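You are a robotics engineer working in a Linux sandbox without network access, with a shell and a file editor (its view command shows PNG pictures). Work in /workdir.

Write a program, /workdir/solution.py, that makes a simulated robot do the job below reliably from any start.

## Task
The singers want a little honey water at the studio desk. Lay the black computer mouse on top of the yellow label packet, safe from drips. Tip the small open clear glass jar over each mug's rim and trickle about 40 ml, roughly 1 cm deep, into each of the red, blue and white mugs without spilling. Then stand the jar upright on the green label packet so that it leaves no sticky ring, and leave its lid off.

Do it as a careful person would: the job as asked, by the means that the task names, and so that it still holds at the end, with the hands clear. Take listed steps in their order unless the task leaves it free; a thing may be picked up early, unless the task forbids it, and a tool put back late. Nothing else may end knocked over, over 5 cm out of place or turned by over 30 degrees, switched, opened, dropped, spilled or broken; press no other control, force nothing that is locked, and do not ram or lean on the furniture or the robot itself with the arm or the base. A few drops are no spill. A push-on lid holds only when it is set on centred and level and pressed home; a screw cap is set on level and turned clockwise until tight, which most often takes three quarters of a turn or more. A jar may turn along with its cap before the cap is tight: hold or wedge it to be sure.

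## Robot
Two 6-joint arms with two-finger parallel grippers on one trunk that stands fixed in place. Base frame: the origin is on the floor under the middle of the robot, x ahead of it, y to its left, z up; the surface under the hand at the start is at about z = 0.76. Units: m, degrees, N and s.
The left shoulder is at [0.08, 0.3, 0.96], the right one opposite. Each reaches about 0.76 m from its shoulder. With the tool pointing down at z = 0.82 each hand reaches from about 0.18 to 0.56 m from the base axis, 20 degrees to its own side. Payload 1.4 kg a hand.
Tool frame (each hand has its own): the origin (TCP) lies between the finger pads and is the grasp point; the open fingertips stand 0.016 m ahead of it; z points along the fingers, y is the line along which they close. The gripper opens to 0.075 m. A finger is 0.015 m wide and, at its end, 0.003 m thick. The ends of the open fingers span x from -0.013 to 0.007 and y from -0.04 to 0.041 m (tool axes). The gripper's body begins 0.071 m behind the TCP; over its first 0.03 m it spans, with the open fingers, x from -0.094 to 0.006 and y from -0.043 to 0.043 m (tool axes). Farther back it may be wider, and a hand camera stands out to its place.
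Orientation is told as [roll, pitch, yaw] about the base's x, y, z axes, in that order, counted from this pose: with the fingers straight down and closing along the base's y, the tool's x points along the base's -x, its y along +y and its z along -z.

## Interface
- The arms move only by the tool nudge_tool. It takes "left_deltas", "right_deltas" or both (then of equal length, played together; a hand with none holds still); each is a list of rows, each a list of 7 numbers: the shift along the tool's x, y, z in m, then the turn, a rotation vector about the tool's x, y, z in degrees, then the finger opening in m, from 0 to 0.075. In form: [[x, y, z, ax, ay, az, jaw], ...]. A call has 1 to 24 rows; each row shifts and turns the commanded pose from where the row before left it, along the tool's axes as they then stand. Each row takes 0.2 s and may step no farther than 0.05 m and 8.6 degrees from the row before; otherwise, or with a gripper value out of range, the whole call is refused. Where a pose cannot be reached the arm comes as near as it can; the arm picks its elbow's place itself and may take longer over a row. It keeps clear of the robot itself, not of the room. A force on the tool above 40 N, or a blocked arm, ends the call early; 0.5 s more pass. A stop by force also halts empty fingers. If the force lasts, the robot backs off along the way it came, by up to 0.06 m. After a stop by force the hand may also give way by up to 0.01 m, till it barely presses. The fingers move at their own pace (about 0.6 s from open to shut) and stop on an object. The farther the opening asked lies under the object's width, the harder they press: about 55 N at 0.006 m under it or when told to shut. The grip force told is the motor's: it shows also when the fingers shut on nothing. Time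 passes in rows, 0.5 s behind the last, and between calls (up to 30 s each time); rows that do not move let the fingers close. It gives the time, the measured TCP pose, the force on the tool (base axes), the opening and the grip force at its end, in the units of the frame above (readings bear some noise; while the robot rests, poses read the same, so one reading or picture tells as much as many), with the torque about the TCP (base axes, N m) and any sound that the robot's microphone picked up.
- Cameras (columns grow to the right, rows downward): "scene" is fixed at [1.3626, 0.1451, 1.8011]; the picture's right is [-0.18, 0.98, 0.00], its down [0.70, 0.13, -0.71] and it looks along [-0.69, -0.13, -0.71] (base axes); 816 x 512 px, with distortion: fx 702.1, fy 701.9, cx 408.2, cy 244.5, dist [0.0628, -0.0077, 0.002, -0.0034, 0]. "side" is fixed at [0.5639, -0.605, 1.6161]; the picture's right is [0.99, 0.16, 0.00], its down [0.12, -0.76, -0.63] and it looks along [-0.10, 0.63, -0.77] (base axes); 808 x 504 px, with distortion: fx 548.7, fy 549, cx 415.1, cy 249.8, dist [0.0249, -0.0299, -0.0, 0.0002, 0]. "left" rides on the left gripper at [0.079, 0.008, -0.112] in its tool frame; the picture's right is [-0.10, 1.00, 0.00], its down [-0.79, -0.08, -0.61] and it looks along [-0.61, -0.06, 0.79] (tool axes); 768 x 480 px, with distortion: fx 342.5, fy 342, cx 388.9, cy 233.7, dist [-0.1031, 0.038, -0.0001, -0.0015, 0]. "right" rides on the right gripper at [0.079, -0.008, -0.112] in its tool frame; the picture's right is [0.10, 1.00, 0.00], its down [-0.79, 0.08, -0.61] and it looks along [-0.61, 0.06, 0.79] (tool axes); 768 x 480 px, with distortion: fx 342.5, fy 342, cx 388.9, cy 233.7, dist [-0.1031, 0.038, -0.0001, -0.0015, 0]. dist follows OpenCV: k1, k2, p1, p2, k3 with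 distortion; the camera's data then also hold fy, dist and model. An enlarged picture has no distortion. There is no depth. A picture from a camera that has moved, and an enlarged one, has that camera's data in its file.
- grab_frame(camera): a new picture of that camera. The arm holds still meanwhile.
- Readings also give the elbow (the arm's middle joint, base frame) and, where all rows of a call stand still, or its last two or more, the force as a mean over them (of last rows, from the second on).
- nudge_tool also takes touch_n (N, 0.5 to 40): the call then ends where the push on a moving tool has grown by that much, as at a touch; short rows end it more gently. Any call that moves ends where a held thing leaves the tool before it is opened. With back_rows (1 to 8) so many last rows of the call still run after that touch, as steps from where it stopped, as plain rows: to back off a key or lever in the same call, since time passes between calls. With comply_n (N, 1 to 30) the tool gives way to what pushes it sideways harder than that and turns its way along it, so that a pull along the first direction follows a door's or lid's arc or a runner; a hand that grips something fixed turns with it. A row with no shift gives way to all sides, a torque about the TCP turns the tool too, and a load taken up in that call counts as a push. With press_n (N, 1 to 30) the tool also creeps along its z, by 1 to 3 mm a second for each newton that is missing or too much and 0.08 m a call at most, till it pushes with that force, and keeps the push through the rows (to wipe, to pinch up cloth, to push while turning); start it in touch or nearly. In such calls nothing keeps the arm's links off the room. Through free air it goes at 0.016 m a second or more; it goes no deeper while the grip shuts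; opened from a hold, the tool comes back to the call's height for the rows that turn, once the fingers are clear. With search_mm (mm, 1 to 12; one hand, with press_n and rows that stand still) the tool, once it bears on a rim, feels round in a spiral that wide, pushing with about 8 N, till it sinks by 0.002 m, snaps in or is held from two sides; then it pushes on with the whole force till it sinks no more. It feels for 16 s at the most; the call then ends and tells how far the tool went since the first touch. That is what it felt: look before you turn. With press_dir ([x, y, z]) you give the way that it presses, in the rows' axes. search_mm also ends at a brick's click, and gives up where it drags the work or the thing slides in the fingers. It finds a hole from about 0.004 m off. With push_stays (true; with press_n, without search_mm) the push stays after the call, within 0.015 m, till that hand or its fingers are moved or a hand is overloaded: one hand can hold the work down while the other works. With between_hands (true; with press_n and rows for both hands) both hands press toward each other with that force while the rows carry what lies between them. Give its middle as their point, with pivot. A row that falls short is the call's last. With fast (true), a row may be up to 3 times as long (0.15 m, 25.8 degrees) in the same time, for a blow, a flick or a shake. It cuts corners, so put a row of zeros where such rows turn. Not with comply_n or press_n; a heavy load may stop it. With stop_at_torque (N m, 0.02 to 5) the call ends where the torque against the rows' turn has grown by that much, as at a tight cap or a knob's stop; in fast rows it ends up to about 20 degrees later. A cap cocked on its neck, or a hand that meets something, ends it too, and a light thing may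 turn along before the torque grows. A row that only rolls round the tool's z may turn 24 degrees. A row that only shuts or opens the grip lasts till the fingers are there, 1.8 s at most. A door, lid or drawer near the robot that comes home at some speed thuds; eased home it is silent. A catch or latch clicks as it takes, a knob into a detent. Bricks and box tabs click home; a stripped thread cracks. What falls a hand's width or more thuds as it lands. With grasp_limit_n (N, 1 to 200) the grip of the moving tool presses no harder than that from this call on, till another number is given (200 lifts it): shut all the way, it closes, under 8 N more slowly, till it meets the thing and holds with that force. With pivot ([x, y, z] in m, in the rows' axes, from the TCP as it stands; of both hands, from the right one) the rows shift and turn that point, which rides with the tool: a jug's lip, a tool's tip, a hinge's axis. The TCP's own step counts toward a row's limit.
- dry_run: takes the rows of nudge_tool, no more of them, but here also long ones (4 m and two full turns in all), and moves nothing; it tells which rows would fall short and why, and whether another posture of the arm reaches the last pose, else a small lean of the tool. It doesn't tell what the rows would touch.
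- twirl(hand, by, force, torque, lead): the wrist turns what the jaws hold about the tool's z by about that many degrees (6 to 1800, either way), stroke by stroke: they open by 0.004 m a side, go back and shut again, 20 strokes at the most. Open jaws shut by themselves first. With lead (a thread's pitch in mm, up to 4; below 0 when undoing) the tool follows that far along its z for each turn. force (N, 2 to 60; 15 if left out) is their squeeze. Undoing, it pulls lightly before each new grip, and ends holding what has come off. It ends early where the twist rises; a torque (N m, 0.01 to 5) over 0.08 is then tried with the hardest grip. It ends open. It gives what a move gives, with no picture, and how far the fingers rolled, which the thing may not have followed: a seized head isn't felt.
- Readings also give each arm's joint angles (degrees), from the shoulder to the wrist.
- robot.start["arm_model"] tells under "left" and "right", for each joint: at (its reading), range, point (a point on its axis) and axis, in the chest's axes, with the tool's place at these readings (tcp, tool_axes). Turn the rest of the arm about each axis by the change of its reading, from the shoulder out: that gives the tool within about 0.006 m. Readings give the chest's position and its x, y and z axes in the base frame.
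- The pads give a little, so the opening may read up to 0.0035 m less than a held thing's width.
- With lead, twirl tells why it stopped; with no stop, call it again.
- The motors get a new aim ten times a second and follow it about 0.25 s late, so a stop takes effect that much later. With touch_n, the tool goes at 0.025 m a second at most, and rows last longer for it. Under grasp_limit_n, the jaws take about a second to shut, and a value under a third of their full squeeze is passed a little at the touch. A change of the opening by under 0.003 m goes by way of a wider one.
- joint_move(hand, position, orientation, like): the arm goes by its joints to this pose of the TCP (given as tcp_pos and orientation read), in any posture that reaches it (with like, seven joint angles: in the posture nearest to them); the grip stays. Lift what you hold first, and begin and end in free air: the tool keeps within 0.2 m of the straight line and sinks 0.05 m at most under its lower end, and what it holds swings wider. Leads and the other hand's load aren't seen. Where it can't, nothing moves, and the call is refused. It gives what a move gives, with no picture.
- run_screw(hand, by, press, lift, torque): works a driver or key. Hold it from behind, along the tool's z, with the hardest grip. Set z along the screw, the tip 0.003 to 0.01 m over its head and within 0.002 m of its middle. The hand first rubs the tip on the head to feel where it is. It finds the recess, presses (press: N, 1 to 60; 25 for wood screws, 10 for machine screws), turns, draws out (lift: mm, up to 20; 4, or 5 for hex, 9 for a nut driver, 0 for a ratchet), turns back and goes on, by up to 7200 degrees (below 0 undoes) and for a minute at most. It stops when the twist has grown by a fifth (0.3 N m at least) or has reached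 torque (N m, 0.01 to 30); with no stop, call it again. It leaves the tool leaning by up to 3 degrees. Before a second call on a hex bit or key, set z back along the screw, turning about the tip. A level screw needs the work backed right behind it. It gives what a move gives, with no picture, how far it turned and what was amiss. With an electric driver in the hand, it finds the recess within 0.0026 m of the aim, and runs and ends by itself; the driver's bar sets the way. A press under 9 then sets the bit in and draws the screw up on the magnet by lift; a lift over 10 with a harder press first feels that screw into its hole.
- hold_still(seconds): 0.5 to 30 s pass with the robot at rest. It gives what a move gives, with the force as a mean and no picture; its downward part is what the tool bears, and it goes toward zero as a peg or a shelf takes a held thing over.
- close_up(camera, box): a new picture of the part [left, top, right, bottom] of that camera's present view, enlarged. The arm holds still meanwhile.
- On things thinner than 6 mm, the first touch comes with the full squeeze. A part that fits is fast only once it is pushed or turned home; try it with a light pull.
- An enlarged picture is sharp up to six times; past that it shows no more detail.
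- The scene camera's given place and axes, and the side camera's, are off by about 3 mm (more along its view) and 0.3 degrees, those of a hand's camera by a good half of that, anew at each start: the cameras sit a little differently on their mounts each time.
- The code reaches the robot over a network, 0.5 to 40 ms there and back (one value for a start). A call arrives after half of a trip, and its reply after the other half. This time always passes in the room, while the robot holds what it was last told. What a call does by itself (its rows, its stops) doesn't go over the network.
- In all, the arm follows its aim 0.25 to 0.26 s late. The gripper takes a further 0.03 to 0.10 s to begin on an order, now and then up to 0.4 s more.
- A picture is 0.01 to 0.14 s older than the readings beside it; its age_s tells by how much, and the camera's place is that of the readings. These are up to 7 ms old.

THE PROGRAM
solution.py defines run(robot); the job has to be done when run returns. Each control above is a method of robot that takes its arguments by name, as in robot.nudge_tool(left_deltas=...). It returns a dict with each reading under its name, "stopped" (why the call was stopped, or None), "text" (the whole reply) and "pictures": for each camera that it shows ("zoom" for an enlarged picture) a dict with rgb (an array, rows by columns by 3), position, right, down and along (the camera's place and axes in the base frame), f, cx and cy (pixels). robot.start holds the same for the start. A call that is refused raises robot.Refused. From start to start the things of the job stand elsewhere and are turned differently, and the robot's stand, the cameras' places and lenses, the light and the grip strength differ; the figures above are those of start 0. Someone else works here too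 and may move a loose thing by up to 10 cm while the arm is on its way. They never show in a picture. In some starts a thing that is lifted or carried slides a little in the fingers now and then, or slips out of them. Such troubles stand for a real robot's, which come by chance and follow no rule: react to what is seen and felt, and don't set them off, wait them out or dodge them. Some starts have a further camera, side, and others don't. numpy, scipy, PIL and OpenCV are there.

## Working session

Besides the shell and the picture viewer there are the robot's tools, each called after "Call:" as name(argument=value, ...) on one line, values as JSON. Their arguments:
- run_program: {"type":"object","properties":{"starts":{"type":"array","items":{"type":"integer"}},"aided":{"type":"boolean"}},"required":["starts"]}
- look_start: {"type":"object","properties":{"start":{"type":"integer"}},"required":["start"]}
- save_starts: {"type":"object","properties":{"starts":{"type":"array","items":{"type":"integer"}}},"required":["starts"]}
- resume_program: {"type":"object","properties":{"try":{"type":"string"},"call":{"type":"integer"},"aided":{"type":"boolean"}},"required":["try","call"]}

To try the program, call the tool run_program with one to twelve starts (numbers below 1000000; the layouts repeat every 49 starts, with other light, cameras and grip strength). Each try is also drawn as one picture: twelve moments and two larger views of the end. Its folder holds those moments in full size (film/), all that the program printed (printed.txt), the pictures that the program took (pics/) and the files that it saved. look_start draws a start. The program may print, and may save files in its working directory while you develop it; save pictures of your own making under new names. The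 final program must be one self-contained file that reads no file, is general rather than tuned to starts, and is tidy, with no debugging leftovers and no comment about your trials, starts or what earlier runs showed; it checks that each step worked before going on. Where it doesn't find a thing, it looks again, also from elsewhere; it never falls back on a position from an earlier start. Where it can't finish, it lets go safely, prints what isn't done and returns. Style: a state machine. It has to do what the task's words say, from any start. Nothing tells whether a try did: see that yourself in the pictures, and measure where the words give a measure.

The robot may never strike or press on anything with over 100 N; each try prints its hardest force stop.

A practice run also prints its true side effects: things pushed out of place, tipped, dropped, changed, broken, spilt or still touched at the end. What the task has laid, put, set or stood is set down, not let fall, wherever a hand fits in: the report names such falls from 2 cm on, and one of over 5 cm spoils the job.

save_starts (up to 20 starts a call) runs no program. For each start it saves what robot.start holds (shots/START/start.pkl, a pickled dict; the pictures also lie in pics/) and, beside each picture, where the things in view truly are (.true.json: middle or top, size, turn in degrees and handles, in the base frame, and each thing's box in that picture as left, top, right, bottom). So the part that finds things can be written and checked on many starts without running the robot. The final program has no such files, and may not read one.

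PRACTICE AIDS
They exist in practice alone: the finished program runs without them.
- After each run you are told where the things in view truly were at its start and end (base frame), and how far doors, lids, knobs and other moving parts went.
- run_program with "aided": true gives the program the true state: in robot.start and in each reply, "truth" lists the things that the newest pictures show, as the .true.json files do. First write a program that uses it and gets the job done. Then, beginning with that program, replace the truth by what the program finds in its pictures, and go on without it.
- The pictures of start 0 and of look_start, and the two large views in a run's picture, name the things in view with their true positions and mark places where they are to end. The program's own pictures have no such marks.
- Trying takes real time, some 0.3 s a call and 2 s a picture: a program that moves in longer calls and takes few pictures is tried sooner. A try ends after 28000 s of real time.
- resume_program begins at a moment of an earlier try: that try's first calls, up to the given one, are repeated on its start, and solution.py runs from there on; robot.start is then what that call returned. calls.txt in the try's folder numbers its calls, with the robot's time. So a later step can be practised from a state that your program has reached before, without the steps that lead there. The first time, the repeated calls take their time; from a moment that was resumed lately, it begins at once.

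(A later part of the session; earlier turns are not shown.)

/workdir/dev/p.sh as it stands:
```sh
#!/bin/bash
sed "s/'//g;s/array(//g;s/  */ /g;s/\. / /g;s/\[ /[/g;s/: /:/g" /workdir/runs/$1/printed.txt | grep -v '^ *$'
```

Call:
resume_program(try="019_start5005", call=102, aided=true)

```text
start 5005: the program ran to its end; ended at 222 s after 42 calls; force stops 0; side effects: honey jar is still touched; picture: runs/021_start5005/film.png
truly, at the start (base frame, m): computer mouse middle [0.409, 0.212, 0.777], turned 89.0 degrees; label packet middle [0.449, 0.091, 0.77], turned 138.0 degrees; honey jar middle [0.374, -0.057, 0.808], turned -99.0 degrees; mug middle [0.661, 0.071, 0.807], turned -178.0 degrees; mug middle [0.654, -0.152, 0.807], turned 1.0 degrees; mug middle [0.486, -0.189, 0.807], turned -85.0 degrees; label packet middle [0.58, -0.053, 0.77], turned -4.0 degrees; enter key middle [0.476, 0.444, 0.779], slid to -0.0 (shut 0.0, open 0.002); lid middle [0.6, -0.35, 0.767], turned -90.0 degrees; desk writing board middle [0.558, -0.153, 0.679], slid to 0.0 (shut 0.0, open 0.32); space key middle [0.443, 0.591, 0.779], slid to -0.0 (shut 0.0, open 0.002); computer keyboard middle [0.485, 0.58, 0.772], turned -90.0 degrees; keyboard g five key middle [0.704, 0.262, 0.8], turned to -0.0 degrees (shut 0.0, open 2.0); keyboard d five key middle [0.704, 0.337, 0.8], turned to -0.0 degrees (shut 0.0, open 2.0); keyboard a five key middle [0.704, 0.237, 0.8], turned to -0.0 degrees (shut 0.0, open 2.0); keyboard f five key middle [0.713, 0.289, 0.8], turned to -0.0 degrees (shut 0.0, open 2.0)
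truly, at the end (base frame, m): computer mouse middle [0.45, 0.093, 0.797], turned 49.0 degrees; label packet middle [0.452, 0.093, 0.77], turned 137.0 degrees; honey jar middle [0.625, -0.118, 0.965], turned -131.0 degrees; mug middle [0.661, 0.071, 0.807], turned -178.0 degrees; mug middle [0.646, -0.156, 0.807], turned 23.0 degrees; mug middle [0.486, -0.189, 0.807], turned -85.0 degrees; label packet middle [0.58, -0.053, 0.77], turned -4.0 degrees; space key middle [0.443, 0.591, 0.779], slid to -0.0 (shut 0.0, open 0.002); desk writing board middle [0.558, -0.153, 0.679], slid to 0.0 (shut 0.0, open 0.32); gourd shaker middle [0.85, -0.215, 0.795], turned -125.0 degrees; lid middle [0.6, -0.35, 0.767], turned -90.0 degrees; computer keyboard middle [0.485, 0.58, 0.772], turned -90.0 degrees; enter key middle [0.476, 0.444, 0.779], slid to -0.0 (shut 0.0, open 0.002); keyboard c six key middle [0.718, 0.187, 0.8], turned to -0.0 degrees (shut 0.0, open 2.0); keyboard b five key middle [0.713, 0.21, 0.8], turned to -0.0 degrees (shut 0.0, open 2.0); transport remote save button middle [0.956, -0.001, 0.788], slid to -0.0 (shut 0.0, open 0.004)
truly, parts that move: enter key slides from 0 (shut) to 2 (open) mm: -0 at the start, -0 to -0 on the way, -0 at the end; desk writing board slides from 0 (shut) to 320 (open) mm: 0 at the start, 0 to 0 on the way, 0 at the end; space key slides from 0 (shut) to 2 (open) mm: -0 at the start, -0 to -0 on the way, -0 at the end; keyboard g five key turns from 0 (shut) to 2 (open) degrees: -0 at the start, -0 to -0 on the way, -0 at the end; keyboard d five key turns from 0 (shut) to 2 (open) degrees: -0 at the start, -0 to -0 on the way, -0 at the end; keyboard a five key turns from 0 (shut) to 2 (open) degrees: -0 at the start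, -0 to -0 on the way, -0 at the end; keyboard f five key turns from 0 (shut) to 2 (open) degrees: -0 at the start, -0 to -0 on the way, -0 at the end; keyboard c six key turns from 0 (shut) to 2 (open) degrees: -0 at the start, -0 to -0 on the way, -0 at the end
```

```bash
cd /workdir; dev/p.sh 021_start5005
```

```text
up 6 true drift [0 0 0.] read drift [0 -0.2 -0.4] [35.2, 67.4, 0.0, 27.0, 23.4, 100.3, 1.5] [0.3, -0.4, -4.9]
same 12 true drift [-11 -5 -23.] read drift [-7.5 -3.1 -15 ] [25.4, 36.7, 0.0, 84.2, 2.0, 121.9, 12.3] [-6.2, -2.4, -7.5]
back same 12 true drift [6 4 26.] read drift [0.9 1 5.7] [35.4, 64.4, 0.0, 30.9, 21.7, 100.9, 1.6] [9.5, 5.9, 0.2]
even12 13 true drift [0 0 0.] read drift [0 0.1 0 ] [25.1, 37.0, 0.0, 81.3, 2.1, 121.7, 12.2] [7.1, 3.7, -2.8]
back even12 13 true drift [12 8 51.] read drift [-1.4 -0.8 1.1] [35.2, 69.6, 0.0, 21.3, 28.3, 100.9, 1.6] [3.5, 2.2, -2.2]
ease12 13 true drift [-22 -8 -41.] read drift [-2.5 0.4 -6.2] [25.3, 36.4, 0.0, 83.9, 1.2, 120.7, 12.6] [-4.4, -1.3, -6.3]
back ease12 13 true drift [5 3 28.] read drift [-0.5 -1 1.5] [35.2, 66.1, 0.0, 26.1, 24.7, 100.9, 1.3] [1.9, 0.9, -2.3]
ease22 23 true drift [0 1 0.] read drift [0 0.1 -0.1] [25.2, 36.7, 0.0, 81.5, 2.2, 121.5, 12.3] [3.0, 2.1, -3.1]
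back ease22 23 true drift [5 3 21.] read drift [1.2 0.5 8.4] [35.2, 67.7, 0.0, 23.3, 26.0, 101.1, 1.6] [7.6, 4.5, 0.3]
same 12 true drift [-10 -4 -19.] read drift [-1.6 -0.9 -3.4] [25.3, 36.8, 0.0, 83.8, 1.4, 121.7, 12.3] [-8.7, -2.7, -6.8]
back to 33 10 true drift [0 0 0.] read drift [0 0 0.1] [32.7, 53.4, 0.0, 48.8, 13.7, 105.7, 4.4] [-3.5, -3.1, -4.1]
from 33 10 true drift [0 0 0.] read drift [0.1 0.1 0.2] [25.1, 37.2, 0.0, 80.7, 2.6, 121.4, 12.2] [7.3, 3.4, -3.6]
back to 24 11 true drift [0 0 1.] read drift [0.1 0 0.2] [34.1, 58.1, 0.0, 39.4, 17.5, 103.4, 3.2] [-1.6, -0.6, -2.4]
from 24 11 true drift [0 0 0.] read drift [0 0.1 0 ] [25.1, 36.8, 0.0, 81.1, 2.3, 121.6, 12.3] [5.5, 3.2, -3.1]
```

```bash
cd /workdir; ls; wc -l src/*; cat src/e_arm.py
```

```text
dev
out
pics
runs
shots
solution.py
src
src_bak012
src_bak017
src_bak019
start0
   65 src/_head.py
  151 src/a_geometry.py
  246 src/b_shapes.py
  115 src/c_view.py
  429 src/d_world.py
   80 src/e_arm.py
  187 src/f_plan.py
  366 src/g_job.py
 1639 total

# ----------------------------------------------------------------------------------------------
# Moving an arm
# ----------------------------------------------------------------------------------------------

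class Setback(Exception):
    """A step didn't work."""


class Arm:
    """Takes the true tool along given poses, making up for joint errors, sag and friction."""

    def __init__(self, robot, world, hand):
        self.robot, self.world, self.hand = robot, world, hand
        self.chain = world.chains[hand]
        self.command, self.doubt = world.joints[hand].copy(), 0.5  # the joints' aim, which the robot doesn't tell
        self.jaw = OPEN

    def sag(self, joints):
        return self.world.torques(self.hand, joints) / STIFFNESS

    def friction(self, joints):
        return FRICTION + LOAD_FRICTION * np.abs(self.world.torques(self.hand, joints))

    def lead(self):
        """How far the command is ahead of each joint, apart from the sag."""
        joints = self.world.joints[self.hand]
        return self.command + self.sag(joints) - joints

    def reckon(self, sense):
        """Correct the notion of the command by how far the joints trail it after a move in this sense."""
        lead = told = self.lead()
        friction = self.friction(self.command)
        lead = lead - BEND * (lead[2] - np.clip(lead[2], -2.2 * friction[2], 2.2 * friction[2]))
        lead = lead + self.doubt * np.abs(sense) * (1.12 * sense * friction - lead)
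        self.command = self.command + np.clip(lead, -3 * friction, 3 * friction) - told
        self.doubt = max(0.2, 0.7 * self.doubt)

    def follow(self, poses, weight=None):
        """Play one row for each pose, while the weight borne changes to the given one."""
        world, hand = self.world, self.hand
        begin = reached = world.joints[hand]
        lead, sense = self.lead(), np.zeros(6)
        aims = [self.chain.tool(self.command)]
        weights = np.linspace(world.weights[hand], world.weights[hand] if weight is None else weight, len(poses) + 1)
        for joints, borne in zip(self.chain.solve(np.array(poses))[0], weights[1:]):
            world.weights[hand] = borne
            goal = joints - world.joint_errors(hand, joints)
            moving = np.abs(goal - reached) > 0.08 * DEG
            sense, reached = np.where(moving, np.sign(goal - reached), sense), np.where(moving, goal, reached)
            lead = lead + sense * np.clip(self.friction(goal) - sense * lead, 0, 1.5 * FRICTION)
            aim = self.chain.confine(goal + lead - self.sag(goal))
            pose = self.chain.tool(aim)
            aims.extend(between(aims[-1], pose, apart(aims[-1], pose, 0.049, 8.5 * DEG)))
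        rows = [[*(to_step(inverse(a) @ b) / np.repeat([1, DEG], 3)).tolist(), self.jaw]
                for a, b in zip(aims, aims[1:] + aims[-1:])]
        for first in range(0, len(rows), 24):
            reply = self.robot.nudge_tool(**{hand + "_deltas": rows[first:first + 24]})
            world.take_readings(reply)
            if reply["stopped"]:
                world.weights[hand] *= world.openings[hand] > LEAST_HOLD
                self.command, self.doubt = world.joints[hand] - self.sag(world.joints[hand]), 1.0
                raise Setback(reply["stopped"])
        self.command = aim
        self.reckon(sense * (np.abs(world.joints[hand] - begin) > 0.15 * DEG))

    def slide(self, goal, pace=0.012):
        """Go straight, by so many metres a row."""
        tool = self.world.tool(self.hand)
        self.follow(between(tool, goal, max(3, apart(tool, goal, pace, 5 * DEG))))

    def travel(self, goal):
        tool = self.world.tool(self.hand)
        way = np.array([tool, *self.chain.sweep(tool, goal, apart(tool, goal, 0.025, 6 * DEG))])
        self.follow([*way[1:-1], *between(way[-2], goal, 3)])

    def stay(self, weight=None):
        """Hold the pose while the fingers move, or a load is taken up or given over."""
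        self.follow([self.world.tool(self.hand)] * 3, weight)
```

```bash
cd /workdir; cat src/f_plan.py
```

```text
# ----------------------------------------------------------------------------------------------
# Planning. Candidates are weighed by a cost that grows as joints near their limits and as the arm
# nears other things; it is infinite for what can't be done. A grip is a tool pose in a thing's frame.
# ----------------------------------------------------------------------------------------------

# side: 1 tips the jar to the hand's left, -1 to its right; forward: turned so far toward the fingertips;
# heading: of the stream, from the arm's outward direction.
Pour = namedtuple("Pour", "side forward heading")

# How to take a thing, how many mugs to serve with that grip, and whether it then goes to its packet.
Plan = namedtuple("Plan", "cost hand grip count to_packet", defaults=(np.inf, None, None, 0, True))

# Height, dip and cost of the grips round the jar. Higher ones reach farther, and hold less surely.
JAR_GRIPS = [(0.044, 29 * DEG, 0.0), (0.039, 35 * DEG, 0.1), (0.037, 42 * DEG, 1.0),
             (0.050, 25 * DEG, 1.5), (0.056, 22 * DEG, 6.0)]
REGRIP_COST = 14.0
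EARLY_COST = 15.0  # of standing the jar on its packet before all mugs are served
CLUTTER_HEIGHT = 0.025  # taken for what lies on the desk and has no model


def shortfall(room, ample, least):
    """The cost of having less room than ample; it climbs steeply near the least that will do."""
    lack = np.clip((ample - room) / (ample - least), 0, 1)
    return np.where(room > least, 4 * lack ** 2 + 30 * lack ** 8, np.inf)


def lowest(poses, balls):
    return (carry(poses, balls[:, :3])[..., 2] - balls[:, 3]).min(-1)


def stretch(first, last, count):
    """For each pair of poses that are turned alike, so many on the line between them."""
    shares = np.linspace(0, 1, count)[:, None, None]
    return first[:, None] * (1 - shares) + last[:, None] * shares


class Planner:
    def __init__(self, world):
        self.world = world
        self.hand_balls = GRIPPER.balls(OPEN)

    def swung(self, hand, outward):
        return shift(*self.world.chains[hand].foot) @ spin(Z, outward if hand == "left" else -outward)

    def lookout(self, hand, outward):
        """A high pose of the hand, from which its camera sees the desk. The jar stays upright."""
        if self.world.held(hand) != "jar":
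            return self.swung(hand, outward) @ shift(0.33, 0, 0.04) @ pointing(0, 70 * DEG)
        grip = self.world.grip("jar")
        return (self.swung(hand, outward) @ shift(0.42, 0, 0.03)
                @ spin(Z, -bearing(grip[:3, 2])) @ shift(*-grip[:3, 3]) @ grip)

    def lookout_for(self, hand, name):
        swing = bearing(self.world.pose(name)[:3, 3] - self.world.chains[hand].foot)
        return self.lookout(hand, swing if hand == "left" else -swing)

    def raised(self, hand, tools, name=None, grips=None):
        """Tool poses lifted, with their load, to the height of travel."""
        low = lowest(tools, self.hand_balls)
        if name:
            low = np.minimum(low, lowest(tools @ inverse(grips), SHAPES[name].balls))
        return self.world.chains[hand].drawn_in(shift(z=np.maximum(CRUISE_Z - low, 0)) @ tools)[0]

    def strain(self, hand, ways):
        """The cost of each way (a row of tool poses) for the joints."""
        chain = self.world.chains[hand]
        joints, spare = chain.solve(ways)
        readings = joints - self.world.belief["offset", hand]
        rooms = np.delete(np.concatenate([readings - chain.limits[:, 0], chain.limits[:, 1] - readings], -1), 2, -1)
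        return shortfall(rooms.min((1, 2)), 14 * DEG, 0) + shortfall(spare.min(1), 0.018, -0.002)

    def crowding(self, hand, ways, name):
        """The cost of each way for the arm's nearness to the desk, the other arm and all things but one."""
        world = self.world
        centres, radii = world.arm_balls(hand, ways, OPEN)
        beside_other = carry(inverse(self.swung(HANDS[hand == "left"], PARKED)), centres)
        gaps = [world.distance(other, centres) for other in world.standing() if other != name]
        gaps.append(box_distance(beside_other, (-0.1, -0.08, -0.1), (0.38, 0.08, 0.5)))
        cost = sum(shortfall((gap - radii).min((1, 2)), 0.016, -0.002) for gap in gaps)
        return cost + shortfall((centres[..., 2] - radii)[..., radii > 0].min((1, 2)) - DESK_Z, 0.006, -0.006)

    def site_costs(self, hand, name, places, grips):
        """The cost of taking a thing up at each place, or of leaving it there, with each grip."""
        world = self.world
        places, grips = np.broadcast_arrays(places, grips)
        tools = places @ grips
        backs = tools @ shift(z=-BACK)
        loaded = stretch(tools, self.raised(hand, tools, name, grips), 6)
        empty = stretch(backs, tools, 4)[:, 1:3], stretch(backs, self.raised(hand, backs), 5)
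        ways = np.concatenate([loaded, *empty], 1)
        costs = self.strain(hand, ways)
        open_ = np.isfinite(costs)
        if open_.any():
            costs[open_] += self.crowding(hand, ways[open_], name)
            load = carry((loaded @ inverse(grips)[:, None])[open_], SHAPES[name].balls[:, :3])
            for other in world.standing():
                if other != name and SHAPES[other] is not PACKET:
                    costs[open_] += shortfall(world.distance(other, load).min((1, 2)), 0.008, -0.012)
        return costs

    def setting(self, hand, name, grip, place=None):
        """The cost of the best way to leave a thing at a place (or on its packet), and its pose in that frame."""
        leans = [0, -4 * DEG, 4 * DEG] if self.world.held(hand) else [0]
        along, turn, lean = grid([0, -0.012, 0.012], np.arange(0, 360, 5) * DEG, leans)
        spots = shift(along) @ spin(Z, turn) @ grip @ spin(Y, lean) @ inverse(grip)
        costs = (self.site_costs(hand, name, (self.world.goal(name) if place is None else place) @ spots, grip)
                 + 80 * np.abs(along) + np.abs(lean) / DEG + 2 * (name == "mouse") * np.cos(turn) ** 2)
        return costs.min(), spots[np.argmin(costs)]

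    def overhang(self, tools, clutter):
        """The cost of each tool pose for bringing the hand's body low over what else lies on the desk."""
        body = np.array(GRIPPER.body)
        centres = carry(stretch(tools @ shift(z=-BACK), tools, 3), body[:, :3])
        aside = KDTree(clutter[:, :2]).query(centres[..., :2])[0] - 0.004
        room = (prism_distance(aside, centres[..., 2], 0, DESK_Z + CLUTTER_HEIGHT) - body[:, 3]).min((1, 2))
        return 10 * shortfall(room, 0.035, -0.04)

    def plan_mouse(self, clutter):
        """The best way to take the mouse to its packet: across its waist, with the fingertips on the desk."""
        end, skew, roll, dip = (DEG * angle for angle in grid([-90, 90], range(-12, 13, 6), range(-6, 7, 3),
                                                              range(40, 101, 5)))
        grips = spin(Z, end + skew) @ spin(X, roll) @ pointing(0, dip) @ shift(z=-0.008)
        grips = shift(z=-lowest(grips, self.hand_balls[self.hand_balls[:, 3] == 0])) @ grips
        awkwardness = (skew / (8 * DEG)) ** 2 + (roll / (2.5 * DEG)) ** 2 + ((dip - 75 * DEG) / (30 * DEG)) ** 2
        awkwardness += self.overhang(self.world.pose("mouse") @ grips, clutter)
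        best = Plan()
        for hand in HANDS:
            costs = self.site_costs(hand, "mouse", self.world.pose("mouse"), grips) + awkwardness
            for k in np.argsort(costs)[:25]:
                if costs[k] < best.cost:
                    plan = Plan(costs[k] + self.setting(hand, "mouse", grips[k])[0], hand, grips[k])
                    best = min(best, plan, key=lambda plan: plan.cost)
        return best

    def pour_poses(self, hand, mug, grip, pour, tilts):
        """Tool poses with the lip over the mug and all above the rims, and how far they are short of its middle."""
        side, forward, heading = (np.asarray(value)[..., None] for value in pour)
        chain, centre = self.world.chains[hand], self.world.pose(mug)[:3, 3]
        jars = (shift(*centre) @ spin(Z, bearing(centre - chain.foot) + side * heading)
                @ shift(-0.004) @ spin(Y, tilts) @ shift(-JAR.lip_radius, 0, -JAR.height)
                @ spin(Z, side * (forward - np.pi / 2) - bearing(grip[:3, 2])))
        low = np.minimum(lowest(jars, JAR.balls), lowest(jars @ grip, self.hand_balls))
        floor = np.interp(tilts, [0, 45 * DEG], [CRUISE_Z, centre[2] + MUG.height + RIM_GAP])
        return chain.drawn_in(shift(z=floor - low) @ jars @ grip)

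    def pour_costs(self, hand, mug, grip, content, pours):
        """The cost of pouring a portion of the content in each way. The stream has to miss the lower finger."""
        pours = Pour(*np.atleast_1d(*pours))
        tilts = np.r_[np.linspace(0, JAR.brim_tilt(content), 4), JAR.brim_tilt(content - PORTION) + OVERSHOOT]
        ways, short = self.pour_poses(hand, mug, grip, pours, tilts)
        stream = spin(Z, bearing(grip[:3, 2]) + pours.side * (np.pi / 2 - pours.forward)) @ shift(0.038, 0, 0.093)
        gaps = np.linalg.norm(stream[:, None, :3, 3] - carry(grip, GRIPPER.crests(JAR.width)), axis=2).min(1)
        return (self.strain(hand, ways) + shortfall(gaps, 0.016, 0.009) + shortfall(-short[:, 3:].max(1), 0, -0.021)
                + np.abs(pours.forward - 15 * DEG) / (10 * DEG) + ((pours.heading - 95 * DEG) / (70 * DEG)) ** 2)

    def pouring(self, hand, mug, grip, content):
        """The cost of the best way to pour into a mug, and that way."""
        pours = Pour(*grid([1, -1], np.array([9, 12, 15, 22, 30]) * DEG, np.arange(20, 171, 6) * DEG))
        costs = self.pour_costs(hand, mug, grip, content, pours)
        return costs.min(), Pour(*(value[np.argmin(costs)] for value in pours))

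    def plan_jar(self, mugs, content):
        """The first leg of the best way to serve the mugs. Where no grip reaches all, the jar is gripped anew."""
        options = []
        for hand in HANDS:
            for height, dip, cost in JAR_GRIPS:
                grips = shift(z=height) @ pointing(np.arange(0, 360, 4) * DEG, dip) @ shift(z=-0.004)
                taking = self.site_costs(hand, "jar", self.world.pose("jar"), grips)
                taking += 0.3 * self.world.chains[hand].solve(self.world.pose("jar") @ grips)[0][:, 4] ** 2
                grip = grips[np.argmin(taking)]
                pours = [self.pouring(hand, mug, grip, content - k * PORTION)[0] for k, mug in enumerate(mugs)]
                sites = {False: taking.min() + cost / 2, True: self.setting(hand, "jar", grip)[0] + cost / 2}
                options.append((hand, grip, pours, sites))

        def best_leg(served, on_packet):
            return min((Plan(sites[on_packet] + sum(pours[served:count]) + sites[to_packet] + cost,
                             hand, grip, count, to_packet)
                        for hand, grip, pours, sites in options for (count, to_packet), cost in to_go.items()),
                       key=lambda plan: plan.cost)

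        to_go = {(len(mugs), True): 0.0}
        for served in reversed(range(len(mugs))):
            for on_packet in (True, False):
                to_go[served, on_packet] = best_leg(served, on_packet).cost + REGRIP_COST + EARLY_COST * on_packet
        return best_leg(0, False)
```

```bash
cd /workdir; cat src/_head.py src/a_geometry.py
```

```text
"""Lays the mouse on the yellow packet, pours honey water into three mugs, stands the jar on the green packet.

A Kalman filter fits outline models of the things to the pictures of all cameras, and so learns both
where the things are and how far the arms truly are from their readings. A planner picks grips and
pouring poses with room to spare, and a state machine (Job) carries the steps out and checks them.
"""
from collections import namedtuple
from enum import Enum, auto

import cv2
import numpy as np
from scipy.linalg import block_diag
from scipy.spatial import KDTree
from scipy.spatial.transform import Rotation

X, Y, Z = 0, 1, 2
DEG = np.pi / 180
HANDS = ("left", "right")
DESK_Z = 0.76

# The job.
SERVING_ORDER = ("red", "blue", "white")
PORTION = 40.0  # ml
LEAST_PORTION = 30.0
NEWTON_PER_ML = 0.0098
GOALS = {"mouse": "yellow packet", "jar": "green packet"}
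MOST_SETBACKS = 9

# Standard deviations of what the readings and the cameras' data get wrong.
FIXED_MOUNT_ERROR = np.array([0.003, 0.003, 0.006, 0.3 * DEG, 0.3 * DEG, 0.3 * DEG])
HAND_MOUNT_ERROR = np.array([0.0015, 0.0015, 0.002, 0.17 * DEG, 0.17 * DEG, 0.17 * DEG])
ARM_ERRORS = {"offset": np.full(6, 2.2 * DEG), "play": np.full(6, 0.7 * DEG),
              "flex": np.array([0.2, 0.2, 0.2, 0.6, 0.6, 0.6]) * DEG}  # flex: for each N m of load
PLAY_TRAVEL = 30 * DEG  # the joints' play is new after so much travel

# The arms.
OPEN = 0.075
LEAST_HOLD = 0.03  # fingers that are closer than this are empty
FRICTION = np.array([0.17, 0.55, 0.38, 0.37, 0.25, 0.23]) * DEG  # by so much a moving joint trails at least
LOAD_FRICTION = 0.15 * DEG  # and by so much more for each N m of load
STIFFNESS = np.array([80.0, 80.0, 80.0, 10.0, 10.0, 10.0])  # of the joints, N m a radian
LEAST_ELBOW = 13 * DEG
BEND = np.array([0, -0.49, 1, -0.51, 0, 0])  # bends the elbow so that the tool only draws in
LINK_BALLS = [np.array([(x, 0, 0, 0.05) for x in (0.07, 0.135, 0.2, 0.264)]),
              np.array([(0.06, 0, 0.045, 0.045), (0.11, 0, 0.035, 0.04), (0.16, 0, 0.022, 0.04),
                        (0.21, 0, 0.01, 0.04), (0.252, 0, 0, 0.048)]),
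              np.array([(0.035, 0, 0.05, 0.04), (0.074, 0, 0.06, 0.044)])]
IN_GRIP = np.array([1, 0, 1, 0, 1, 0])  # the shifts and turns, in tool axes, that the jaws leave a thing

# The ways of the hands.
CRUISE_Z = DESK_Z + 0.127  # hands and loads travel above this height
BACK = 0.045  # an open hand comes and goes along its fingers for this far
NEAR_ENOUGH = np.array([0.004, 0.002, 0.004, 2 * DEG, 2 * DEG, 2 * DEG])  # in tool axes
PARKED = 50 * DEG  # outward swing of an arm that is out of the way
LOOKOUTS = np.array([50, -10, 85, 20, -25]) * DEG  # outward swings from which the desk is searched

# A thin stream creeps down the outside of the glass, so a portion is started and cut off briskly:
# the jar is tipped beyond the angle at which it would hold what is to stay in it, for a set time.
OVERSHOOT = 5.9 * DEG
POISE = 5 * DEG  # before that, the jar waits so far short of running over
TIPPING = (0.25, 0.55, 0.8, 0.97, 1, 1)  # share of the way from there, row by row
RIGHTING = np.array([7, 15, 23, 30, 35, 38]) * DEG
RIM_GAP = 0.015  # between the rims and the lowest point of jar and hand


# ----------------------------------------------------------------------------------------------
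# Geometry. A pose is a 4 x 4 matrix; most helpers also take stacks of them.
# ----------------------------------------------------------------------------------------------

def unit(v):
    return v / np.maximum(np.linalg.norm(v, axis=-1, keepdims=True), 1e-12)


def wrap(angle):
    return (angle + np.pi) % (2 * np.pi) - np.pi


def shift(x=0.0, y=0.0, z=0.0):
    offset = np.stack(np.broadcast_arrays(x, y, z), -1)
    pose = np.tile(np.eye(4), offset.shape[:-1] + (1, 1))
    pose[..., :3, 3] = offset
    return pose


def spin(axis, angle):
    """The pose that turns by angle about the axis X, Y or Z."""
    angle = np.asarray(angle, float)
    i, j = (axis + 1) % 3, (axis + 2) % 3
    pose = np.tile(np.eye(4), angle.shape + (1, 1))
    pose[..., i, i] = pose[..., j, j] = np.cos(angle)
    pose[..., j, i] = np.sin(angle)
    pose[..., i, j] = -pose[..., j, i]
    return pose


def inverse(pose):
    result = pose.copy()
    result[..., :3, :3] = np.swapaxes(pose[..., :3, :3], -1, -2)
    result[..., :3, 3:] = -result[..., :3, :3] @ pose[..., :3, 3:]
    return result


def carry(pose, points):
    """Points given in the frame of pose, told in the outer frame."""
    return points @ np.swapaxes(pose[..., :3, :3], -1, -2) + pose[..., None, :3, 3]


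def from_step(step):
    """The pose for a shift and a rotation vector."""
    pose = np.eye(4)
    pose[:3, :3] = cv2.Rodrigues(np.array(step[3:], float))[0]
    pose[:3, 3] = step[:3]
    return pose


def to_step(pose):
    return np.r_[pose[:3, 3], Rotation.from_matrix(pose[:3, :3]).as_rotvec()]


def apart(first, last, length, angle):
    """How many steps of this length and angle lie between two poses."""
    step = to_step(inverse(first) @ last)
    return max(np.linalg.norm(step[:3]) / length, np.linalg.norm(step[3:]) / angle)


def between(first, last, steps):
    """Evenly spaced poses on the straight way from first (left out) to last."""
    step, count = to_step(inverse(first) @ last), max(1, int(np.ceil(steps)))
    return np.array([first @ from_step(step * k / count) for k in range(1, count + 1)])


def pointing(heading, dip):
    """The tool's turn with level jaws and the fingers pointing dip below the given heading."""
    return spin(Z, heading) @ spin(Y, np.asarray(dip) + np.pi / 2)


def lean_of(pose):
    return np.arccos(np.clip(pose[..., 2, 2], -1, 1))


def grid(*ranges):
    """All combinations of the given values, one flat array for each range."""
    return [axis.ravel() for axis in np.meshgrid(*ranges, indexing="ij")]


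class Chain:
    """Kinematics of one arm. Joints: swing, shoulder, elbow, wrist dip, wrist swing, roll."""

    def __init__(self, model, chest):
        used = [0, 1, 3, 4, 5, 6]
        points = (np.array(model["point"]) + chest)[used]
        axes = np.array(model["axis"])[used]
        tool = shift(*(np.array(model["tcp"]) + chest))
        tool[:3, :3] = Rotation.from_matrix(np.array(model["tool_axes"]).T).as_matrix()
        wrist = points[5] + axes[5] * ((points[4] - points[5]) @ axes[5])
        self.foot = np.r_[points[0][:2], points[1][2]]
        self.lengths = np.linalg.norm(np.diff([self.foot, *points[1:4], wrist], axis=0), axis=1)
        self.wrist = carry(inverse(tool), wrist[None])[0]
        offsets = self.solve(tool)[0] - np.radians(model["at"])[used]
        offsets[[0, 4, 5]] = 0, -np.pi / 2, 0
        self.limits = np.radians(model["range"])[used] + offsets[:, None] + [DEG, -DEG]
        self.limits[2, 0] = LEAST_ELBOW

    def frames(self, joints):
        """The frames of shoulder, elbow, both wrist joints and the tool; links run along x."""
        q, lengths = np.moveaxis(np.asarray(joints), -1, 0), self.lengths
        shoulder = shift(*self.foot) @ spin(Z, q[0]) @ shift(lengths[0]) @ spin(Y, q[1])
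        elbow = shoulder @ shift(lengths[1]) @ spin(Y, q[2])
        dip = elbow @ shift(lengths[2]) @ spin(Y, q[3])
        swing = dip @ shift(lengths[3]) @ spin(Z, q[4])
        tool = swing @ spin(X, q[5]) @ spin(Y, np.pi / 2) @ shift(*-self.wrist)
        return shoulder, elbow, dip, swing, tool

    def tool(self, joints):
        return self.frames(joints)[-1]

    def levers(self, joints, point):
        """The torque on each joint for a newton of weight at a point of the tool."""
        heights = carry(self.tool(joints + 1e-5 * np.eye(7, 6)), point[None])[:, 0, 2]
        return (heights[6] - heights[:6]) / 1e-5

    def solve(self, pose):
        """Joint angles for a tool pose, and the reach that is left over (below 0: too far)."""
        offset, upper, fore, link = self.lengths
        wrist = carry(pose, self.wrist[None])[..., 0, :] - self.foot
        swing = np.arctan2(wrist[..., 1], wrist[..., 0])
        local = spin(Z, -swing) @ pose
        dip = np.arctan2(-local[..., 2, 2], local[..., 0, 2])
        aside = np.arcsin(np.clip(local[..., 1, 2], -1, 1))
        roll = np.arctan2(local[..., 1, 0], local[..., 1, 1])
        out = np.hypot(wrist[..., 0], wrist[..., 1]) - offset - link * np.cos(dip)
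        up = wrist[..., 2] + link * np.sin(dip)
        span = np.hypot(out, up)
        elbow = np.arccos(np.clip((span ** 2 - upper ** 2 - fore ** 2) / (2 * upper * fore), -1, 1))
        shoulder = -np.arctan2(up, out) - np.arctan2(fore * np.sin(elbow), upper + fore * np.cos(elbow))
        joints = np.stack([swing, shoulder, elbow, wrap(dip - shoulder - elbow), aside, roll], -1)
        return joints, upper + fore - span

    def confine(self, joints):
        """The nearest joint angles within the limits."""
        return np.clip(joints + BEND * max(LEAST_ELBOW - joints[2], 0), *self.limits.T)

    def drawn_in(self, poses):
        """Poses moved toward the arm's foot as far as it takes to keep the elbow bent, and by how much."""
        joints, spare = self.solve(poses)
        inward = np.maximum(np.maximum(0.4 * (0.024 - spare), 0.005 - spare), 0)
        return shift(-inward * np.cos(joints[..., 0]), -inward * np.sin(joints[..., 0])) @ poses, inward

    def sweep(self, first, last, steps):
        """Poses from first (left out) to last on which the wrist goes round the arm's foot."""
        swings = self.solve(np.array([first, last]))[0][:, 0]
        ends = spin(Z, -swings) @ shift(*-self.foot) @ np.array([first, last]) @ shift(*self.wrist)
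        way = between(*ends, max(steps, abs(swings[1] - swings[0]) / (4 * DEG), apart(*ends, 0.02, 7 * DEG)))
        return shift(*self.foot) @ spin(Z, np.linspace(*swings, len(way) + 1)[1:]) @ way @ shift(*-self.wrist)
```

```bash
cd /workdir; cat src/g_job.py
```

```text
# ----------------------------------------------------------------------------------------------
# Looking
# ----------------------------------------------------------------------------------------------

class Eyes:
    """Takes the pictures that keep the estimate up to date."""

    def __init__(self, robot, world):
        self.robot, self.world = robot, world
        self.clutter = None

    def view(self, camera):
        return View(camera, self.robot.grab_frame(camera=camera)["pictures"][camera])

    def zoom(self, camera, name):
        """An enlarged view of a thing, or None where it is hidden from the camera."""
        lens = self.world.lenses[camera]
        for sighting in self.world.sightings(lens, [name]):
            margin = 0.035 * sighting.scale
            corners = np.clip([sighting.pixels.min(0) - margin, sighting.pixels.max(0) + margin], 0, lens.size)
            reply = self.robot.close_up(camera=camera, box=corners.astype(int).ravel().tolist())
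            return View(camera, reply["pictures"]["zoom"])
        return None

    def inspect(self, camera, name):
        """Whether an enlarged view shows a thing where it is believed to be; None if it can't tell."""
        view = self.zoom(camera, name)
        support = view and self.world.observe(view, [name]).get(name)
        return None if support is None else support > SHAPES[name].least_support + 0.08

    def jar_slid(self, hand):
        world = self.world
        afar = next(filter(None, (self.zoom(camera, "jar") for camera in world.fixed)), None)
        slides = [world.follow_slide(view) for view in (afar, self.view(hand)) if view]
        if afar:
            world.observe(afar, ["jar"])
        return any(slides)

    def looks_dry(self, mug):
        """Whether fixed cameras see into a mug, and find no waterline there."""
        world = self.world
        views = [self.zoom(camera, mug) for camera in world.fixed if world.sees_into(camera, mug)]
        views = [view for view in views if view and world.observe(view, [mug]).get(mug, 0) > MUG.least_support]
        return bool(views) and not any(world.shows_waterline(view, mug) for view in views)

    def is_gone(self, name, suspected):
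        """Ask the fixed cameras; where neither can tell, a suspicion stands."""
        for camera in self.world.fixed:
            there = self.inspect(camera, name)
            if there:
                return False
            suspected = suspected or there is not None
        return suspected

    def review(self, hand, targets=()):
        """Look with a hand's camera, making sure of the targets. Forgets and tells what has left its place."""
        world = self.world
        support = world.observe(self.view(hand), world.standing())
        unsure = [name for name in world.standing()
                  if support.get(name, name not in targets) <= SHAPES[name].least_support]
        gone = [name for name in unsure if self.is_gone(name, name in support)]
        for name in gone:
            world.forget(name)
        return gone

    def watch(self, hand, *targets):
        gone = self.review(hand, targets)
        if gone:
            raise Setback("not where it was: " + ", ".join(gone))

    def overview(self):
        """Learn from the fixed cameras how they sit on their mounts, and where the desk is not free."""
        views = [self.view(camera) for camera in self.world.fixed]
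        for view in views:
            self.world.observe(view, self.world.standing())
        self.clutter = self.world.clutter(views)

    def missing(self):
        return [name for name in SHAPES if name not in self.world.anchors]

    def search(self, camera):
        """Look for the missing things, and keep those finds that an enlarged picture bears out."""
        view = self.view(camera)
        for name in self.missing():
            for _, pose in self.world.search(view, name, 3):
                self.world.put(name, pose, 0.015)
                if self.inspect(camera, name):
                    break
                self.world.forget(name)


# ----------------------------------------------------------------------------------------------
# The job
# ----------------------------------------------------------------------------------------------

class State(Enum):
    RISE = auto()
    SURVEY = auto()
    DECIDE = auto()
    TAKE = auto()
    POUR = auto()
    SET_DOWN = auto()
    RECOVER = auto()
    GIVE_UP = auto()
    END = auto()


class Job:
    """Each state's method does its step and names the next state, or raises a Setback."""

    def __init__(self, robot):
        self.robot = robot
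        self.world = World(robot.start)
        self.planner = Planner(self.world)
        self.eyes = Eyes(robot, self.world)
        self.arms = {hand: Arm(robot, self.world, hand) for hand in HANDS}
        self.served = dict.fromkeys(SERVING_ORDER, 0.0)  # ml, by the tilt that the jar has reached
        self.missed = []  # mugs that look dry though the jar has given their portion
        self.name, self.plan = None, Plan(hand=HANDS[0])  # the thing at work, and how it is handled
        self.round = []  # the colours to serve with that grip
        self.origin = None  # where the thing was taken up
        self.way_back = []  # the poses by which the hand came down

    def run(self):
        steps = {State.RISE: self.rise, State.SURVEY: self.survey, State.DECIDE: self.decide,
                 State.TAKE: self.take, State.POUR: self.pour, State.SET_DOWN: self.set_down,
                 State.RECOVER: self.recover, State.GIVE_UP: self.give_up}
        state, setbacks = State.RISE, 0
        while state is not State.END:
            try:
                state = steps[state]()
            except (Setback, self.robot.Refused) as trouble:
                print(f"{state.name}: {trouble}")
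                setbacks += 1
                state = (State.RECOVER if setbacks <= MOST_SETBACKS else
                         State.GIVE_UP if setbacks <= MOST_SETBACKS + 2 else State.END)
        print("Not done: " + "; ".join(self.undone()) if self.undone() else "The job is done.")

    @property
    def hand(self):
        return self.plan.hand

    @property
    def arm(self):
        return self.arms[self.hand]

    @property
    def content(self):
        return JAR.full - sum(self.served.values())

    def unserved(self):
        return [colour for colour in SERVING_ORDER if self.served[colour] < LEAST_PORTION]

    def undone(self):
        return ([f"the {name} is not on the {GOALS[name]}" for name in GOALS if not self.world.at_goal(name)]
                + [f"the {colour} mug lacks its portion" for colour in self.missed + self.unserved()])

    # The states.

    def rise(self):
        for hand, arm in self.arms.items():
            arm.slide(shift(z=0.07) @ self.world.tool(hand))
        return State.SURVEY

    def survey(self):
        """Check the known things and find the others, from as many lookouts as it takes."""
        for outward in LOOKOUTS:
            for hand in sorted(HANDS, key=lambda hand: hand != self.hand):
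                self.arms[hand].travel(self.planner.lookout(hand, outward))
                self.eyes.review(hand, GOALS if hand != self.hand else ())
            for camera in [*self.world.fixed, *HANDS]:
                if self.eyes.missing():
                    self.eyes.search(camera)
            if not self.eyes.missing():
                self.eyes.overview()
                return State.DECIDE
        print("Not found: " + ", ".join(self.eyes.missing()))
        return State.GIVE_UP

    def decide(self):
        world = self.world
        if world.held(self.hand):
            return State.POUR if set(self.round) & set(self.unserved()) else State.SET_DOWN
        if not world.at_goal("mouse"):
            name, plan = "mouse", self.planner.plan_mouse(self.eyes.clutter)
        elif self.unserved() or not world.at_goal("jar"):
            name, plan = "jar", self.planner.plan_jar([world.mug(colour) for colour in self.unserved()], self.content)
        else:
            return State.END
        if not np.isfinite(plan.cost):
            raise Setback(f"no way to handle the {name}")
        self.name, self.plan, self.round = name, plan, self.unserved()[:plan.count]
        return State.TAKE

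    def take(self):
        world, hand, name, arm, shape = self.world, self.hand, self.name, self.arm, SHAPES[self.name]

        def grasp(back=0.0, height=shape.touch):
            return shift(z=height) @ world.pose(name) @ self.plan.grip @ shift(z=-back)

        other = HANDS[hand == "left"]
        self.arms[other].travel(self.planner.lookout(other, PARKED))
        arm.travel(self.planner.lookout_for(hand, name))
        self.eyes.watch(hand, name)
        world.observe_fingers(self.eyes.view(hand))
        arm.travel(self.planner.raised(hand, grasp(BACK)))
        self.eyes.watch(hand, name)
        self.approach(lambda: grasp(BACK), 0.05, name)
        self.approach(grasp, 0.025, name)
        if shape.touch:
            arm.slide(grasp(height=-shape.touch), 0.003)

        self.origin, deviation = world.pose(name), to_step(inverse(world.tool(hand)) @ grasp(height=0))
        world.forget(name)
        arm.jaw = 0.0
        arm.stay()
        if not -0.007 < world.openings[hand] - shape.width < 0.003:
            raise Setback(f"the fingers missed the {name}")
        world.attach(name, hand, from_step(IN_GRIP * deviation) @ inverse(self.plan.grip))
        self.way_back = []
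        arm.stay(shape.weight + (name == "jar") * NEWTON_PER_ML * self.content)
        self.lift()
        self.check_hold()
        return State.DECIDE

    def pour(self):
        world, hand, arm, content = self.world, self.hand, self.arm, self.content
        colour = self.unserved()[0]
        mug = world.mug(colour)
        way = self.planner.pouring(hand, mug, world.grip("jar"), content)[1]

        def poses(tilts):
            return self.planner.pour_poses(hand, mug, world.grip("jar"), way, np.atleast_1d(tilts))[0]

        def grip_serves():
            grip = world.grip("jar")
            return grip[2, 3] < JAR.highest_grip and np.isfinite(self.planner.pour_costs(hand, mug, grip, content, way))

        if not grip_serves():
            self.round, self.plan = [], self.plan._replace(to_packet=False)
            raise Setback("the jar has to be gripped anew")
        arm.travel(poses(0)[0])
        self.eyes.watch(hand, mug)
        if self.check_hold():
            return State.POUR
        poise = JAR.brim_tilt(content) - POISE
        peak = JAR.brim_tilt(content - PORTION + self.served[colour]) + OVERSHOOT
        for tilts in np.split(np.linspace(0, poise, 17)[1:], 2):
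            self.way_back.append(world.tool(hand))
            arm.follow(poses(tilts))
            self.eyes.watch(hand, mug)
        if self.check_hold() and not grip_serves():
            raise Setback("the jar slid in the fingers")
        self.approach(lambda: poses(poise)[0], 0.025, mug, slack=2.5)

        tipping, righting = poses(poise + np.array(TIPPING) * (peak - poise)), poses(peak - RIGHTING)
        self.served[colour] = PORTION
        arm.follow(tipping, JAR.weight + NEWTON_PER_ML * self.content)
        self.served[colour] += self.content - JAR.capacity(lean_of(world.pose("jar")) - OVERSHOOT)
        arm.follow(righting)
        arm.follow(poses(np.linspace(peak - RIGHTING[-1], 0, 10)[1:]))
        self.way_back = []
        self.check_hold()
        if colour not in self.unserved() and self.eyes.looks_dry(mug):
            self.missed.append(colour)
            raise Setback(f"no honey water shows in the {colour} mug")
        return State.DECIDE

    def set_down(self):
        """Put the thing on its packet, or else back where it stood, to be gripped anew."""
        world, name = self.world, self.name
        if self.plan.to_packet:
            if not np.isfinite(self.planner.setting(self.hand, name, world.grip(name))[0]):
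                self.plan = self.plan._replace(to_packet=False)
                raise Setback(f"this grip doesn't bring the {name} to the {GOALS[name]}")
            self.leave(lambda: world.goal(name), GOALS[name])
            if not world.at_goal(name):
                raise Setback(f"the {name} didn't come to rest on the {GOALS[name]}")
        else:
            self.leave(lambda: self.origin)
        return State.SURVEY

    def recover(self):
        self.back_off()
        return State.DECIDE if self.world.held(self.hand) and not self.eyes.missing() else State.SURVEY

    def give_up(self):
        self.back_off()
        if self.world.held(self.hand):
            self.leave(lambda: self.origin)
        return State.END

    # Moves that several states share.

    def approach(self, goal, stride, *targets, slack=1.0):
        """Go to a pose that rests on what is seen, with a look after each stride."""
        world, hand = self.world, self.hand

        def miss():
            return np.max(np.abs(to_step(inverse(world.tool(hand)) @ goal())) / NEAR_ENOUGH)

        strides = int(np.ceil(apart(world.tool(hand), goal(), stride, 30 * DEG)))
        for left in [*range(strides, 0, -1), 1, 1]:
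            if miss() > slack:
                self.way_back.append(world.tool(hand))
                self.arm.slide(between(world.tool(hand), goal(), left)[0])
                self.eyes.watch(hand, *targets)
        if miss() > slack + 2:
            raise Setback("the hand didn't get to its place")

    def lift(self):
        world, name = self.world, self.world.held(self.hand)
        self.arm.slide(self.planner.raised(self.hand, world.tool(self.hand), name, name and world.grip(name)), 0.008)

    def check_hold(self):
        """Make sure that the thing is still in the hand. Tells whether it has slid there."""
        world, hand, grip = self.world, self.hand, self.world.grip(self.name)
        if world.openings[hand] < LEAST_HOLD:
            raise Setback(f"the {self.name} has left the fingers")
        if self.name != "jar":
            return False
        by_neck = world.openings[hand] < JAR.width - 0.01 and grip[2, 3] < JAR.neck - 0.012
        if by_neck:
            world.attach("jar", hand, inverse(shift(z=JAR.neck - grip[2, 3]) @ grip))
        return self.eyes.jar_slid(hand) or by_neck

    def leave(self, place, *targets):
        """Set the held thing down at a place, let go of it and draw the hand away."""
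        world, hand, name, arm = self.world, self.hand, self.name, self.arm
        cost, spot = self.planner.setting(hand, name, world.grip(name), place())
        if not np.isfinite(cost):
            raise Setback(f"no way to set the {name} down")

        def above(height):
            return shift(z=height) @ place() @ spot @ world.grip(name)

        arm.travel(self.planner.raised(hand, above(0), name, world.grip(name)))
        self.eyes.watch(hand, *targets)
        self.check_hold()
        self.approach(lambda: above(0.014), 0.05, *targets)
        self.check_hold()
        arm.slide(above(-0.002), 0.003)
        arm.follow([above(-0.003)] * 3, 0.0)
        pose = world.pose(name)
        pose[2, 3] = place()[2, 3]
        world.put(name, pose, 0.004)
        self.way_back = [world.tool(hand) @ shift(z=-BACK)]
        self.back_off()
        self.eyes.watch(hand, name)

    def back_off(self):
        """Open a hand that holds nothing, go back the way it came, and up to the height of travel."""
        world, hand, arm = self.world, self.hand, self.arm
        if world.held(hand) and world.openings[hand] < LEAST_HOLD:
            world.forget(world.held(hand))
        if not world.held(hand) and arm.jaw < OPEN:
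            arm.jaw = OPEN
            arm.stay(0.0)
        while self.way_back:
            arm.slide(self.way_back.pop(), 0.008)
        self.lift()


def run(robot):
    Job(robot).run()
```

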